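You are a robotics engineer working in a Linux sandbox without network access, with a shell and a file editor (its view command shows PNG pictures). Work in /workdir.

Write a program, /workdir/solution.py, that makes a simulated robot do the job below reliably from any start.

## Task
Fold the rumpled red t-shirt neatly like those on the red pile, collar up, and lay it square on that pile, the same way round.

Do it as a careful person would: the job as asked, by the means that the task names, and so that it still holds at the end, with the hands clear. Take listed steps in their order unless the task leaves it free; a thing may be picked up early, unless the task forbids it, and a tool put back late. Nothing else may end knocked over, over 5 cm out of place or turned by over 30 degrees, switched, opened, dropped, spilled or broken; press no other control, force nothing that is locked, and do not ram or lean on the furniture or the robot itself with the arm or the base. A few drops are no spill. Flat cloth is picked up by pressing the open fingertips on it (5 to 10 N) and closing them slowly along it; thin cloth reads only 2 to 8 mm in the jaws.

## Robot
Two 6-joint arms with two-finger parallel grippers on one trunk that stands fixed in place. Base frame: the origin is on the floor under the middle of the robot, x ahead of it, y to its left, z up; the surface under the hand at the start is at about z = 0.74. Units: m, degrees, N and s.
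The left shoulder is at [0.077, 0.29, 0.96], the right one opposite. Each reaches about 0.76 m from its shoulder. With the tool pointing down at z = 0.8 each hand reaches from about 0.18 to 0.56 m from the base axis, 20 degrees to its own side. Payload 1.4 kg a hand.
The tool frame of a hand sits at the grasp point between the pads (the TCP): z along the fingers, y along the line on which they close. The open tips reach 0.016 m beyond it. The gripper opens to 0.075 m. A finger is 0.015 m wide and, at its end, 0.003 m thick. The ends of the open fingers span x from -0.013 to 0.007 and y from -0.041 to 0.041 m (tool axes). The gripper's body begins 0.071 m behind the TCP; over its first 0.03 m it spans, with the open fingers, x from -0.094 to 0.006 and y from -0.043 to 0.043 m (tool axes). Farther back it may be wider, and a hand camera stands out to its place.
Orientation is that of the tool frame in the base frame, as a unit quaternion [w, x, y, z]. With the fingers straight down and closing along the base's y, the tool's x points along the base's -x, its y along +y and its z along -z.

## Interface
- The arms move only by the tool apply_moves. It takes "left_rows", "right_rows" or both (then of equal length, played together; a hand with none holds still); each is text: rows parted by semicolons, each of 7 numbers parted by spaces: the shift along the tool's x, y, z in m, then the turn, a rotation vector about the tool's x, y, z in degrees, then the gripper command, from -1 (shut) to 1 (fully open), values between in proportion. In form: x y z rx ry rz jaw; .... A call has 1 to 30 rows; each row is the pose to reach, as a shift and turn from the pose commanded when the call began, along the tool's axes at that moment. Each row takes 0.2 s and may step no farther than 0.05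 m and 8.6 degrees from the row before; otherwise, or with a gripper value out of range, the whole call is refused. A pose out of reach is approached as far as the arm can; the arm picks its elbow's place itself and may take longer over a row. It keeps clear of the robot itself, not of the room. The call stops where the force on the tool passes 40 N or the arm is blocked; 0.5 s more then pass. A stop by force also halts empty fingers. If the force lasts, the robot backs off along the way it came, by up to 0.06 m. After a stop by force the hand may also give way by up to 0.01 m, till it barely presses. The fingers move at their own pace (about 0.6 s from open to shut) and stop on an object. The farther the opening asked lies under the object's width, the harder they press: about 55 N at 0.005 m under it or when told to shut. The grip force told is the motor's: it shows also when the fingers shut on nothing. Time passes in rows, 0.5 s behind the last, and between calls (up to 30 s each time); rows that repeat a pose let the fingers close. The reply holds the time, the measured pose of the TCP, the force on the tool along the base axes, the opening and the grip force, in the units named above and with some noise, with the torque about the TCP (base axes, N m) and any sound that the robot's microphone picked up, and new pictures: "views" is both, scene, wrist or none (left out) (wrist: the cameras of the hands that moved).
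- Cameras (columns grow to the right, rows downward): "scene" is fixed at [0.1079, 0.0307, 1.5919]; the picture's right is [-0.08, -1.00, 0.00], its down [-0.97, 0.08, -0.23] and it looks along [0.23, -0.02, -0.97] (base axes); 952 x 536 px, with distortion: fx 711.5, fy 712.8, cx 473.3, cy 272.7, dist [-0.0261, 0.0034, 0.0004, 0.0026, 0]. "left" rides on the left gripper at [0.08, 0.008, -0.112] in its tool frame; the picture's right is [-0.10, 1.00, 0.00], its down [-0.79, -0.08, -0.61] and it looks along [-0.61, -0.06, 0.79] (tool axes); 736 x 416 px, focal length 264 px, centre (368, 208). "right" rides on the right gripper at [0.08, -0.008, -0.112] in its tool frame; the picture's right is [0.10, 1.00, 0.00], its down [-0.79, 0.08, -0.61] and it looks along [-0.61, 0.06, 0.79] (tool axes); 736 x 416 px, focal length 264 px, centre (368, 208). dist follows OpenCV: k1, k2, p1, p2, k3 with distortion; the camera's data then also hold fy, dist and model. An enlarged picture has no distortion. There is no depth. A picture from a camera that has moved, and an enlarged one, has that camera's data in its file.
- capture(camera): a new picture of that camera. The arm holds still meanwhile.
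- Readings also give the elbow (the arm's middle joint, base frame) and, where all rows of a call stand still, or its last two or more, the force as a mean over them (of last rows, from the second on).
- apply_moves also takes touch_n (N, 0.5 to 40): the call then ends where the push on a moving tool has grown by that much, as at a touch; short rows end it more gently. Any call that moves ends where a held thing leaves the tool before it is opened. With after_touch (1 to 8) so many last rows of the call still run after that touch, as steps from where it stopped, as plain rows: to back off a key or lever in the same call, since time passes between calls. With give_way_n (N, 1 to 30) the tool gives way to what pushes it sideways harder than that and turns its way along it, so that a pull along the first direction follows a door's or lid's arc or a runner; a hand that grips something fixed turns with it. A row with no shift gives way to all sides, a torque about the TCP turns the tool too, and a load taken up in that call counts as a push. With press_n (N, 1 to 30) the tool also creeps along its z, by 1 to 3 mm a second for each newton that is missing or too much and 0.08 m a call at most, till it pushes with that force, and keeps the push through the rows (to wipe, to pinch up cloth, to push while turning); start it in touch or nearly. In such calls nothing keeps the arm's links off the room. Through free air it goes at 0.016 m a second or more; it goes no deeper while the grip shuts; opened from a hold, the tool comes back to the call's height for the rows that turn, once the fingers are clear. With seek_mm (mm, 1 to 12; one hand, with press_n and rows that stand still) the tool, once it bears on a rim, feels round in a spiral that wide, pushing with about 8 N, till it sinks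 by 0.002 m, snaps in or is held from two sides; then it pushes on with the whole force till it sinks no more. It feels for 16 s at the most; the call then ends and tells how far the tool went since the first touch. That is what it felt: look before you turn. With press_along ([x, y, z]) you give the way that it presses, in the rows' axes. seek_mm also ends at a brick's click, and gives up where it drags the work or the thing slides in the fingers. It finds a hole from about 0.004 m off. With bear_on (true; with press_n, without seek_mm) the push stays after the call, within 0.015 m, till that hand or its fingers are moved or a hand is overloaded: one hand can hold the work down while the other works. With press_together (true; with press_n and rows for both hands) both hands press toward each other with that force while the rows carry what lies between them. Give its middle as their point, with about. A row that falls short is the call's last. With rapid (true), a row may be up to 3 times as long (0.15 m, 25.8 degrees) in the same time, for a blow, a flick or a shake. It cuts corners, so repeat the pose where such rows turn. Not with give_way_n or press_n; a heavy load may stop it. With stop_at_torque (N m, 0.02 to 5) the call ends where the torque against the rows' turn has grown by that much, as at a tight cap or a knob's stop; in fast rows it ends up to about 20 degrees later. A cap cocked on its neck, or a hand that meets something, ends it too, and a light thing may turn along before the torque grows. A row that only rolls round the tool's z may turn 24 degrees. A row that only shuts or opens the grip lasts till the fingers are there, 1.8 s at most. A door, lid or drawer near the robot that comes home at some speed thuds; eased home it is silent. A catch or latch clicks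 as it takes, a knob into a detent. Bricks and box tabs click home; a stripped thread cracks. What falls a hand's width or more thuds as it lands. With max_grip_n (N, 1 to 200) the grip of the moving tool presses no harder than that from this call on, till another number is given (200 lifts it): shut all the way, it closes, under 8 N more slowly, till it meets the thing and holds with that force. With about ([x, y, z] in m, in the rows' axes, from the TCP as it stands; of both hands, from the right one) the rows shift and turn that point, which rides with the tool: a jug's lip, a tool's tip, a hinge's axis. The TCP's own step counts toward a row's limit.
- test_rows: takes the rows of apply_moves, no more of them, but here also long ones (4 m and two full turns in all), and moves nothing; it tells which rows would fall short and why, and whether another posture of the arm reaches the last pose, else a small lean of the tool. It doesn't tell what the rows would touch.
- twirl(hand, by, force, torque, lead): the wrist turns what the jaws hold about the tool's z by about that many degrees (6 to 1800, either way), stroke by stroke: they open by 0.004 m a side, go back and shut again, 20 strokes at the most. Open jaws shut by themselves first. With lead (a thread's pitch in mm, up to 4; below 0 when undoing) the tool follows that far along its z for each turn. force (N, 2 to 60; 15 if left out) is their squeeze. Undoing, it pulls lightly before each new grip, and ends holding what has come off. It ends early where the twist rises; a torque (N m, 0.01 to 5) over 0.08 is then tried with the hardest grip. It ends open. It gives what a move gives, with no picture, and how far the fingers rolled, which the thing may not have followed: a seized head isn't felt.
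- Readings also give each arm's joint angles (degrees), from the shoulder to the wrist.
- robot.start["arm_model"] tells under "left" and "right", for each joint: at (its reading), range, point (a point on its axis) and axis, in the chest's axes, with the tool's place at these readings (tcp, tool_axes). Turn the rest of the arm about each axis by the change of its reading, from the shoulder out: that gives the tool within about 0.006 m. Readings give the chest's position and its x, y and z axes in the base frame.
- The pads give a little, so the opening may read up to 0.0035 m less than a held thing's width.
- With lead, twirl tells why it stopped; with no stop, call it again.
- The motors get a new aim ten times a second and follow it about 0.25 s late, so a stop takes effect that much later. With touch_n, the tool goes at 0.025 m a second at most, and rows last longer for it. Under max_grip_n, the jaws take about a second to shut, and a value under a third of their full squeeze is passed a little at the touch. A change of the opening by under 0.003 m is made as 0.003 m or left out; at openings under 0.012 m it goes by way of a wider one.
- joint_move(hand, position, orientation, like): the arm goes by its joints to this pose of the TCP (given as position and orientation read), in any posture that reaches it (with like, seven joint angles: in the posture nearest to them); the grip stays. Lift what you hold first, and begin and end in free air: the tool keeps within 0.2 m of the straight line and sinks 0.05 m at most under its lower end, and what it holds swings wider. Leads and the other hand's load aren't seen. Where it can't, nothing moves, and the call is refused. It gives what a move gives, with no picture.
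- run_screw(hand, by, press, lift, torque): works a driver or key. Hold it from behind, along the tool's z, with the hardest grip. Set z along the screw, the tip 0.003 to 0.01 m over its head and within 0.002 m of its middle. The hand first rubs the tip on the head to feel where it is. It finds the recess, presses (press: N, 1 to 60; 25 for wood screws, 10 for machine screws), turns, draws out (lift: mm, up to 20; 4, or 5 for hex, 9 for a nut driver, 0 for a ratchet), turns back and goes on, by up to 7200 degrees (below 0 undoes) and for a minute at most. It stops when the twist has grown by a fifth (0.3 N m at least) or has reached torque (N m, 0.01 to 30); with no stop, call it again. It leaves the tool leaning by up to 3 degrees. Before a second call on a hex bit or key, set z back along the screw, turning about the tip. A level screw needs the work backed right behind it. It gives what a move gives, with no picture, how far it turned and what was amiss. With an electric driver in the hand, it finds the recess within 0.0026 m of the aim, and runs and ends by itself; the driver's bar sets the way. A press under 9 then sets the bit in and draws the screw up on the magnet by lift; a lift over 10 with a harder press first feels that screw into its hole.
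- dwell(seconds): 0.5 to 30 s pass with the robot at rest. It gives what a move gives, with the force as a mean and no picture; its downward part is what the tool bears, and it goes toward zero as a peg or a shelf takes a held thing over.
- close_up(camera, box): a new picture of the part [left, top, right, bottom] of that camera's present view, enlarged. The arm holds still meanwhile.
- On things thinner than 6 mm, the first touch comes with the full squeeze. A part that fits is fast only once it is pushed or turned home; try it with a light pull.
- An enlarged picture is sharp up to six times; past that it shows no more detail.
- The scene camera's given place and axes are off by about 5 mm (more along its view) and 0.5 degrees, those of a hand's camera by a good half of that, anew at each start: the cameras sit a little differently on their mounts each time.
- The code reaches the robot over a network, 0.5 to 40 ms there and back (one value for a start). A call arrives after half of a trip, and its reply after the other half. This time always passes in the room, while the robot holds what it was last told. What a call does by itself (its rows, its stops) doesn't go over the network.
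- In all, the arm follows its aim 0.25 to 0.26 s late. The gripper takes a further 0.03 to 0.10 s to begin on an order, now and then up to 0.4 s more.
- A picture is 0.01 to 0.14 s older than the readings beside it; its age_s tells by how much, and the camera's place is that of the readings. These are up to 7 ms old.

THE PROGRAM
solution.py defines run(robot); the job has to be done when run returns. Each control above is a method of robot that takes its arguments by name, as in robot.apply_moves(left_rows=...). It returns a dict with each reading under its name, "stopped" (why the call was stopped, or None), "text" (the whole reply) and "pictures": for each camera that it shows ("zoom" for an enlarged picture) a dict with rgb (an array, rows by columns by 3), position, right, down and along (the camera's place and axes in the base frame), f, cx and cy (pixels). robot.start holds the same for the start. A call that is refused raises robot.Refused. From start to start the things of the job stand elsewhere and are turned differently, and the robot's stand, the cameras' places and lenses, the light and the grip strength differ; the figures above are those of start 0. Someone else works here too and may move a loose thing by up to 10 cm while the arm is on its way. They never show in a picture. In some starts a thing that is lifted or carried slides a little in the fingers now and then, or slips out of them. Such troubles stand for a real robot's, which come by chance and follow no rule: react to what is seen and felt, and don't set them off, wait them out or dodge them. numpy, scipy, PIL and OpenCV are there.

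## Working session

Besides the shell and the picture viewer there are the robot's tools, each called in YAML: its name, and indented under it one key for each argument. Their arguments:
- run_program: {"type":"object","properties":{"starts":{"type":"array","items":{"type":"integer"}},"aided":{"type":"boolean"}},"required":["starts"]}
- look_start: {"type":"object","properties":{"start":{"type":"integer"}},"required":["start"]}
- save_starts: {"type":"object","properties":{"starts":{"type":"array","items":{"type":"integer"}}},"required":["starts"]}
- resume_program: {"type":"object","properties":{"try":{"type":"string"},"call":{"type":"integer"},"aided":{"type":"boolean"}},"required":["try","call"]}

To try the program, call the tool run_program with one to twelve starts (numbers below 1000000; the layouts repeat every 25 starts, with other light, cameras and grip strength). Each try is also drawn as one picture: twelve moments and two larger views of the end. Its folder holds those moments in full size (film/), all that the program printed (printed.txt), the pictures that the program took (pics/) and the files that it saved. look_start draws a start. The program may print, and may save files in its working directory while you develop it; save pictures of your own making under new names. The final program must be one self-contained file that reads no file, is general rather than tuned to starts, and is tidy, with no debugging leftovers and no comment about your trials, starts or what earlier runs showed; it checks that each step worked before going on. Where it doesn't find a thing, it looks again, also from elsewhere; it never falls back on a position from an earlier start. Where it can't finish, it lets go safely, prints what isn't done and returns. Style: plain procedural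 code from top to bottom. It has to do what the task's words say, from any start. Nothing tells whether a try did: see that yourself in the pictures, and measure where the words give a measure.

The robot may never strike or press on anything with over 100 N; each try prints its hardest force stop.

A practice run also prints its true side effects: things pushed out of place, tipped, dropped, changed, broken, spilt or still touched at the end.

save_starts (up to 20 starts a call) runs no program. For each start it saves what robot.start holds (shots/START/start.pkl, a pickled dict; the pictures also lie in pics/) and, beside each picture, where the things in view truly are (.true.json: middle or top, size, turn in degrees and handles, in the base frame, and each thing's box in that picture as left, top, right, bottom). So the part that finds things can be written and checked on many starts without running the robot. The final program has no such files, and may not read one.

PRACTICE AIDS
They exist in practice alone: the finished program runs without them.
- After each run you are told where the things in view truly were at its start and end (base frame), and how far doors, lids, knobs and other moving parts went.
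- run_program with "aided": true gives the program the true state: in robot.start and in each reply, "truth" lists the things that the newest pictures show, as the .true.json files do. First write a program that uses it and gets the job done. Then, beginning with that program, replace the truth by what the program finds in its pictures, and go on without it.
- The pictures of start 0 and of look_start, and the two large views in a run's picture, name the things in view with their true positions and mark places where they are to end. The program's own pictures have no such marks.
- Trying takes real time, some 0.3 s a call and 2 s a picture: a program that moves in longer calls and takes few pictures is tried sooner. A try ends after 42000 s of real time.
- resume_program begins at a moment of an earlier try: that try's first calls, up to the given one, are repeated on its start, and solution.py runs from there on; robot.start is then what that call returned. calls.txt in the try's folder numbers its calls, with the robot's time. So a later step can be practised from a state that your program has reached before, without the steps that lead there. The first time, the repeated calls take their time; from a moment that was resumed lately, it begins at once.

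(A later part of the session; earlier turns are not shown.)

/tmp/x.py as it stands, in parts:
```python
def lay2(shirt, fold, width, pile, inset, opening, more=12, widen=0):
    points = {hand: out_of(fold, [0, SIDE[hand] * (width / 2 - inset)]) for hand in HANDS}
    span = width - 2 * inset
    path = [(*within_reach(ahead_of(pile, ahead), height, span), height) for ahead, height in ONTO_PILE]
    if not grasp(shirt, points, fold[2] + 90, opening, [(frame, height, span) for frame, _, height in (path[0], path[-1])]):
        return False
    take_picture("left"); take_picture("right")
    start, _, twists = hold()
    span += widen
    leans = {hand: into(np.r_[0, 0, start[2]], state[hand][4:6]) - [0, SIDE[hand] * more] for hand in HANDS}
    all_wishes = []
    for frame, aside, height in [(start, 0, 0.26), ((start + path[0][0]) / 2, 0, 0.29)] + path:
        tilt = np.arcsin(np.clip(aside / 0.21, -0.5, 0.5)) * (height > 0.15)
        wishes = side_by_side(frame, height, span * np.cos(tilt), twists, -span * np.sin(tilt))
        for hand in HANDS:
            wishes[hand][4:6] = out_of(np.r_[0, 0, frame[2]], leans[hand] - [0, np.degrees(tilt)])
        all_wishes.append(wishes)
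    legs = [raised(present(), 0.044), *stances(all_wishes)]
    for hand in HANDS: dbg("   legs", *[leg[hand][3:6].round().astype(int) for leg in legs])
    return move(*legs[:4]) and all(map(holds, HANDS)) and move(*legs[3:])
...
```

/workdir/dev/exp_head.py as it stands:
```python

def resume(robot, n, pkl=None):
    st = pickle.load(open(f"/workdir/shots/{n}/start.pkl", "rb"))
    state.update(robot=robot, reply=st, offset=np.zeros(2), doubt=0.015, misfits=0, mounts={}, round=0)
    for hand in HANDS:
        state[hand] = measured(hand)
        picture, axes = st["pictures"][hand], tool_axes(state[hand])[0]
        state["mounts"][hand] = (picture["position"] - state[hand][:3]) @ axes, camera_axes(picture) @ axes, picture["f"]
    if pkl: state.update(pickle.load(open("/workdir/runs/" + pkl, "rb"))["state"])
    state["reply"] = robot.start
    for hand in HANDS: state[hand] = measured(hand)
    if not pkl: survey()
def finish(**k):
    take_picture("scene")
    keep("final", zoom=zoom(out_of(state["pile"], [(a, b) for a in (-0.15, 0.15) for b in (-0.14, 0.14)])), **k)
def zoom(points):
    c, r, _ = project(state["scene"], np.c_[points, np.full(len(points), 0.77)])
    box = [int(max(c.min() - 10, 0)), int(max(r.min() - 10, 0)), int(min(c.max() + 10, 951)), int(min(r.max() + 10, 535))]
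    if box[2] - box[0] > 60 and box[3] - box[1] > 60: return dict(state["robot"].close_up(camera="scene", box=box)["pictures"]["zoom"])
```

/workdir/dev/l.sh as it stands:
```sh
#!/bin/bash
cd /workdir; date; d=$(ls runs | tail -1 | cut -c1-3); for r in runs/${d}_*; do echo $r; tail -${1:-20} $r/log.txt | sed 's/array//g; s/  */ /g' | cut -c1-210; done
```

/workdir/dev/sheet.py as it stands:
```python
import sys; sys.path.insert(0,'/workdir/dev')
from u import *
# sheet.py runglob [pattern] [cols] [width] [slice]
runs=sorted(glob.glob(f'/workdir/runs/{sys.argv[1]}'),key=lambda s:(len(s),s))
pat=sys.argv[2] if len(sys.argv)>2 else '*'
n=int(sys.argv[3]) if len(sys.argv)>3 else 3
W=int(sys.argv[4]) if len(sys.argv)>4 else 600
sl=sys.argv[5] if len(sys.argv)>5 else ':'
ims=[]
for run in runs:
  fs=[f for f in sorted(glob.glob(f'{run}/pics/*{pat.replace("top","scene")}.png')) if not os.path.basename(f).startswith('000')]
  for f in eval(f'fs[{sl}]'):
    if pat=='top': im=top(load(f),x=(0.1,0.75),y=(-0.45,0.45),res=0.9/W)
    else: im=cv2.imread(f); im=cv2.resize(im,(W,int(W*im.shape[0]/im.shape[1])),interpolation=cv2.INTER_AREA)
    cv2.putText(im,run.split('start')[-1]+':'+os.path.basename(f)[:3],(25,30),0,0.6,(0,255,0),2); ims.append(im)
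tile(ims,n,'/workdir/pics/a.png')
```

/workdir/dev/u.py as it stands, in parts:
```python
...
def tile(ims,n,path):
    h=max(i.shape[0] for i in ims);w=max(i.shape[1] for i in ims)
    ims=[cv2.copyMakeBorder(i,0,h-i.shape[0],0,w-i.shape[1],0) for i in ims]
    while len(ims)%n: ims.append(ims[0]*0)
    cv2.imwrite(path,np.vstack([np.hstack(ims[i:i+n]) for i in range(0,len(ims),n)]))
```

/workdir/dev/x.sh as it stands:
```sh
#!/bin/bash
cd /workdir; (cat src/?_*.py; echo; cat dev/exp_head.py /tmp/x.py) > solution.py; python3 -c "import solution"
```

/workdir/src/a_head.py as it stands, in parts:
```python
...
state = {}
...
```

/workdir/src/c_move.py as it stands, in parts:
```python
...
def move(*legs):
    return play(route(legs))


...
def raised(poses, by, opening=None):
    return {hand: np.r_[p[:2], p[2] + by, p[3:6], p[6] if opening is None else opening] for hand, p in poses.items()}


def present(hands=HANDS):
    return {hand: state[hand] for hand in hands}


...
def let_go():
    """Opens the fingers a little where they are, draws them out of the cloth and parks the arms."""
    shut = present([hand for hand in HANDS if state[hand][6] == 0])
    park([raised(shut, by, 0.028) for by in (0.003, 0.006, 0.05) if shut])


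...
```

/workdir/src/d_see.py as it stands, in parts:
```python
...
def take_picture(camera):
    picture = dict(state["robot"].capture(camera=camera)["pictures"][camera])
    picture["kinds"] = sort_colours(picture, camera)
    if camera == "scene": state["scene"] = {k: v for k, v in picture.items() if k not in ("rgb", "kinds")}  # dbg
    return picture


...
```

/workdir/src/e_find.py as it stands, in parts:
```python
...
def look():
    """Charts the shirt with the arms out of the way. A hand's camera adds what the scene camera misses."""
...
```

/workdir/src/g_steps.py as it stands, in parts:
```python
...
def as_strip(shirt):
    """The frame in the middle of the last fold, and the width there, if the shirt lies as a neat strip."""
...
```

View /workdir/pics/a.png

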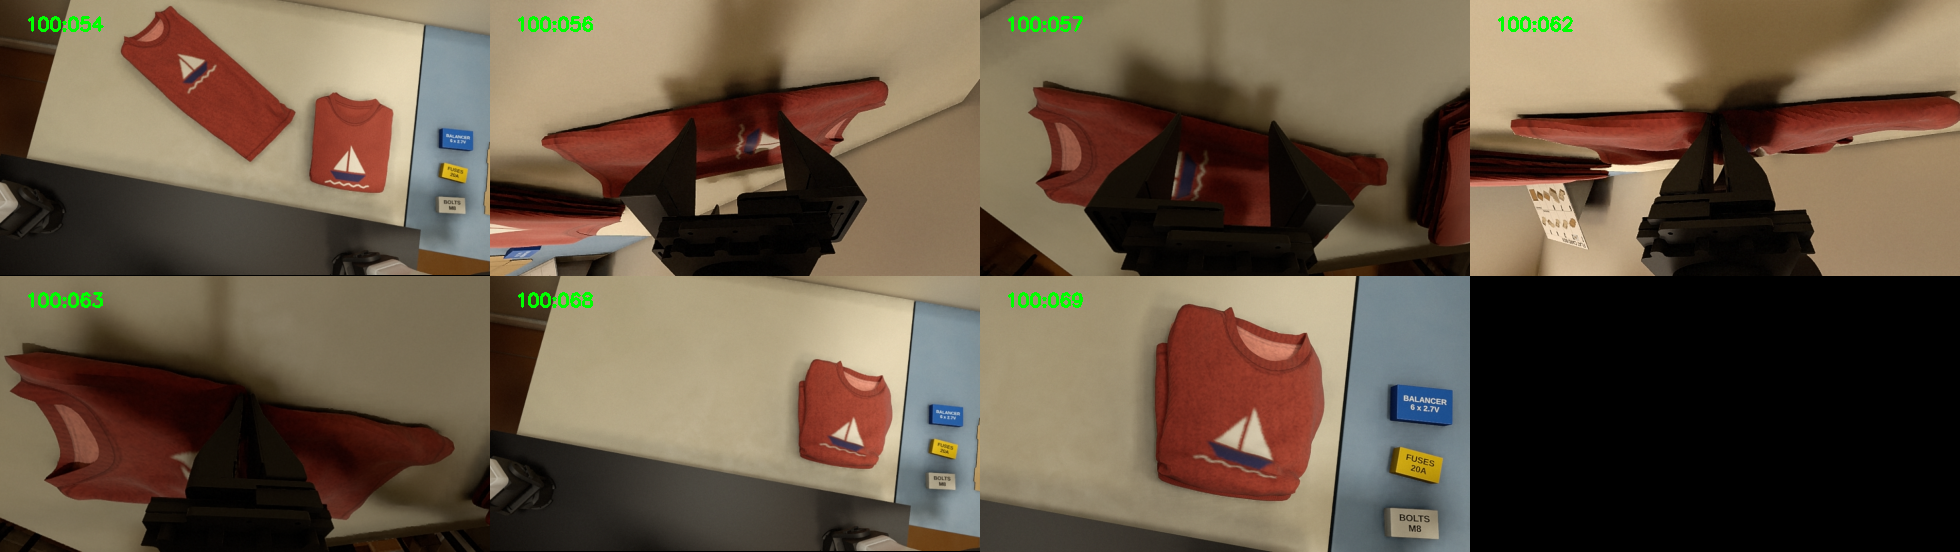

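```bash
cd /workdir; python3 - <<'EOF'
s=open('/tmp/x0.py').read()
s=s.replace('''    take_picture("left"); take_picture("right")
''','''    for again in state.get("again", []):
        down = present()
        move(raised(down, 0.012, 0), raised(down, 0.018, 0.03), raised(down, 0.024, again), raised(down, 0.027, again))
        take_picture("left"); take_picture("right")
        move(dict(raised(down, -0.002, again), step=0.008), raised(down, -0.004, 0), raised(down, -0.002, 0), raised(down, 0, 0))
    take_picture("left"); take_picture("right")
''')
s=s[:s.index('def run')]
open('/tmp/xl.py','w').write(s)
EOF
cat /tmp/xl.py - > /tmp/x.py <<'EOF'
def run(robot):
    resume(robot, 0)
    shirt = look(); fold, width = as_strip(shirt)
    state["again"] = [0.06]
    lay2(shirt, fold, width, state["pile"], 0.03, 0.06, more=0)
    let_go(); finish()
EOF
dev/x.sh
```

```text
(no output)
```

resume_program:
  try: "030_start100"
  call: 38

```text
start 100: the program ran to its end; ended at 105 s after 19 calls; force stops 0; side effects: none; picture: runs/042_start100/film.png
truly, at the start (base frame, m): red t-shirt middle [0.372, 0.009, 0.762], its own corners (two of the hem, then the upper outer ends) [[0.334, -0.031, 0.743], [0.374, 0.016, 0.742], [0.426, -0.036, 0.741], [0.289, 0.1, 0.741]], the middle of its top edge [0.402, 0.059, 0.742], 22% lying open; folded red t-shirt middle [0.333, -0.297, 0.771], turned -89.0 degrees; folded red t-shirt middle [0.344, -0.304, 0.75], turned -91.0 degrees; balancer pack middle [0.385, -0.547, 0.749], turned -86.0 degrees; fuse pack middle [0.305, -0.547, 0.748], turned -95.0 degrees; bolt pack middle [0.23, -0.547, 0.748], turned -83.0 degrees
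truly, at the end (base frame, m): red t-shirt middle [0.329, -0.298, 0.795], its own corners (two of the hem, then the upper outer ends) [[0.397, -0.29, 0.792], [0.381, -0.414, 0.757], [0.371, -0.241, 0.808], [0.408, -0.32, 0.783]], the middle of its top edge [0.453, -0.292, 0.778], 30% lying open; bolt pack middle [0.23, -0.547, 0.748], turned -83.0 degrees; flat card box right front ear middle [0.191, -0.72, 0.741], turned to -0.0 degrees (shut 90.0, open 0.0); fuse pack middle [0.305, -0.547, 0.748], turned -95.0 degrees; flat card box inner wall middle [0.31, -0.657, 0.741], turned to -0.0 degrees (shut 90.0, open 0.0); flat card box wall top middle [0.31, -0.688, 0.741], turned to -0.0 degrees (shut 90.0, open 0.0); flat card box front wall middle [0.31, -0.719, 0.741], turned to -0.0 degrees (shut 90.0, open 0.0); balancer pack middle [0.385, -0.547, 0.749], turned -86.0 degrees; flat card box right side middle [0.191, -0.82, 0.741], turned to -0.0 degrees (shut 90.0, open 0.0); flat card box middle [0.31, -0.82, 0.741], turned -180.0 degrees; folded red t-shirt middle [0.333, -0.297, 0.771], turned -89.0 degrees; flat card box left front ear middle [0.429, -0.72, 0.741], turned to -0.0 degrees (shut 90.0, open 0.0); folded red t-shirt middle [0.344, -0.304, 0.75], turned -91.0 degrees; flat card box right back ear middle [0.191, -0.92, 0.741], turned to 0.0 degrees (shut 90.0, open 0.0); flat card box left side middle [0.429, -0.82, 0.741], turned to -0.0 degrees (shut 90.0, open 0.0)
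truly, parts that move: flat card box inner wall turns from 90 (shut) to 0 (open) degrees: -0 at the start, -0 to -0 on the way, -0 at the end; flat card box left side turns from 90 (shut) to 0 (open) degrees: -0 at the start, -0 to -0 on the way, -0 at the end; flat card box right front ear turns from 90 (shut) to 0 (open) degrees: -0 at the start, -0 to -0 on the way, -0 at the end; flat card box wall top turns from 90 (shut) to 0 (open) degrees: -0 at the start, -0 to -0 on the way, -0 at the end; flat card box front wall turns from 90 (shut) to 0 (open) degrees: -0 at the start, -0 to -0 on the way, -0 at the end; flat card box right side turns from 90 (shut) to 0 (open) degrees: -0 at the start, -0 to -0 on the way, -0 at the end; flat card box left front ear turns from 90 (shut) to 0 (open) degrees: -0 at the start, -0 to -0 on the way, -0 at the end; flat card box right back ear turns from 90 (shut) to 0 (open) degrees: 0 at the start, 0 to 0 on the way, 0 at the end
```

```bash
cd /workdir; dev/l.sh 13; python3 dev/sheet.py '042_*' '*' 4 490 '3:'
```

```text
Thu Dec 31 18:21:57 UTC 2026
runs/042_start100
[14|79.7] stance {'left': ([-30., 22., -13.]), 'right': ([-60., -10., 17.])} [(27, 22), (29, 23), (6, 3), (5, 3)]
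[36|84.4] |l [0.319 0.106 0.801] [-30. 10. -0.] e=[-2. -1. 1.] F=[0.1, -0.2, 1.6] w=0.0586 |r [ 0.509 -0.003 0.801] [-60. 10. 0.] e=[-2. 1. 1.] F=[3.2, 1.5, 2.4] w=0.0609 
[37|84.4] register left offset [-0.004 -0.013 0.001] [0.5 0.1 3.2] fit 1.0
[38|84.4] register right offset [ 0.001 -0.003 0. ] [-2.4 1.6 5.4] fit 0.93
[87|87.3] |l [0.363 0.064 0.747] [-30. 23. -14.] e=[ 6. -7. 8.] F=[-5.4, 3.2, 23.8] w=0.0585 |r [0.468 0.018 0.748] [-61. -11. 19.] e=[-3. 3. 9.] F=[-4.7, -2.6, 7.3] w=0.0578 
[139|88.8] |l [0.369 0.06 0.749] [-30. 25. -15.] e=[ 14. -12. 9.] F=[-3.3, 1.3, 13.3] w=0.0063 |r [0.464 0.021 0.748] [-61. -12. 19.] e=[-7. 4. 8.] F=[-7.9, -3.0, 6.5] w=0.005 
[160|90.1] |l [0.354 0.072 0.765] [-30. 21. -13.] e=[-1. -0. -2.] F=[-0.1, 0.0, -2.3] w=0.0603 |r [0.469 0.017 0.765] [-61. -10. 18.] e=[-2. 0. -2.] F=[-0.9, -0.6, -1.3] w=0.06 
[199|92.6] |l [0.367 0.059 0.749] [-30. 25. -15.] e=[ 13. -13. 9.] F=[-0.1, -2.2, 12.3] w=0.0067 |r [0.464 0.02 0.748] [-61. -12. 19.] e=[-6. 3. 8.] F=[-11.5, -4.7, 6.7] w=0.006 
[203|92.6] legs [-30 22 -13] [-30 20 -10] [-61 20 -30] [-92 30 -50] [-92 10 -60] [-92 0 -50] [-92 0 -40] [-92 0 -30]
[203|92.6] legs [-60 -10 17] [-60 0 40] [-91 10 20] [-122 20 20] [-122 10 20] [-122 10 20] [-122 10 20] [-122 0 10]
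[318|97.3] |l [ 0.446 -0.239 1.014] [-91. 30. -50.] e=[-2. -1. -1.] F=[-7.0, 9.7, -3.3] w=0.0065 |r [ 0.452 -0.358 1.015] [-121. 20. 20.] e=[-2. 1. 0.] F=[-2.4, 2.0, -0.8] w=0.0052 
[475|100.2] |l [ 0.247 -0.254 0.805] [-92. 2. -31.] e=[ 6. -6. 5.] F=[-2.2, 11.0, 5.3] w=0.0067 |r [ 0.248 -0.368 0.802] [-122. 1. 10.] e=[1. 1. 2.] F=[1.2, -1.7, -0.3] w=0.0051 
[551|104.7] |l [0.198 0.56 0.96 ] [-8. -0. -0.] e=[-2. -0. -0.] F=[2.5, 2.4, 1.0] w=0.0337 |r [ 0.14 -0.58 0.96] [-122. -0. -0.] e=[-0. 0. 0.] F=[-1.9, 1.8, -1.1] w=0.0341 
```

View /workdir/pics/a.png

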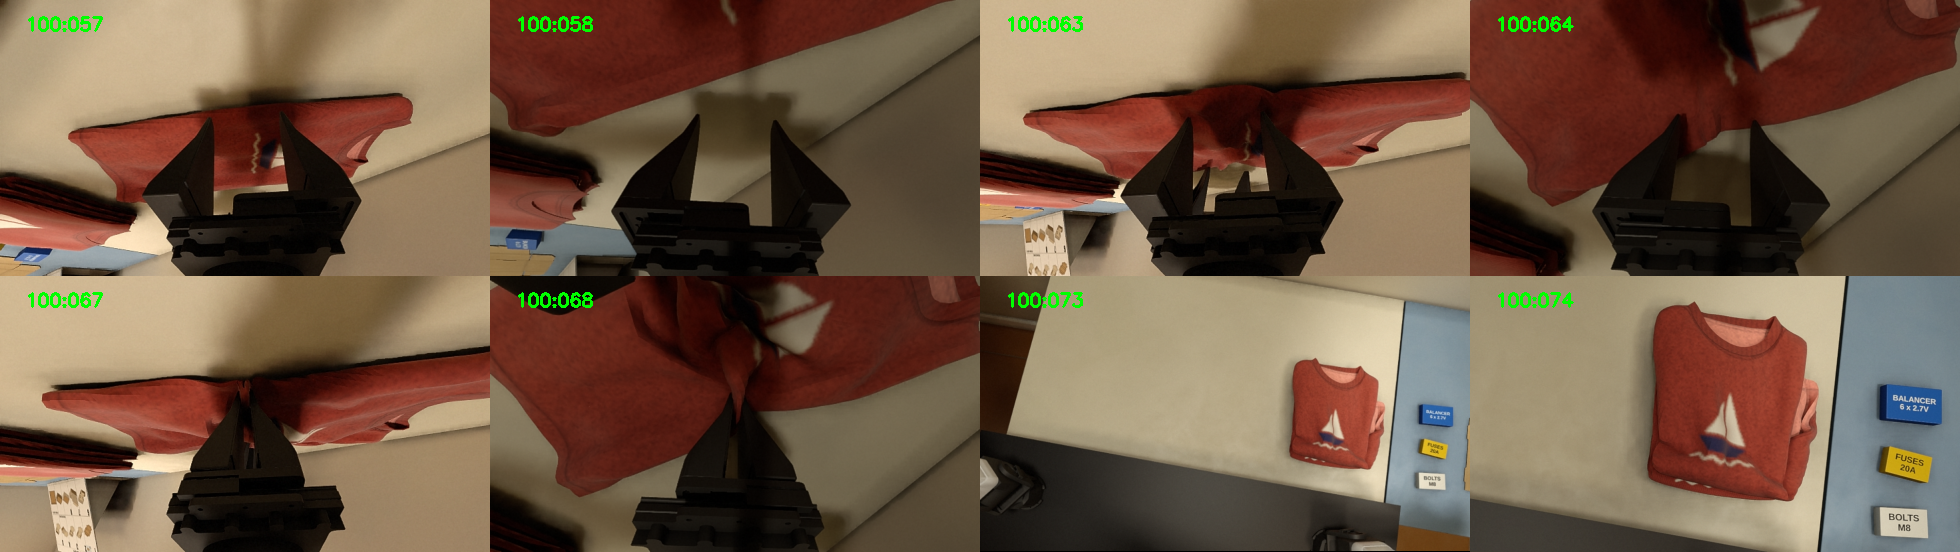

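```bash
cd /workdir; python3 - <<'EOF'
import sys; sys.path.insert(0,'dev')
from u import *
tile([cv2.resize(cv2.imread(glob.glob(f'runs/{r}_start100/pics/*zoom.png')[0]),(900,507)) for r in ('041','042')],2,'pics/a.png')
EOF
```

```text
(no output)
```

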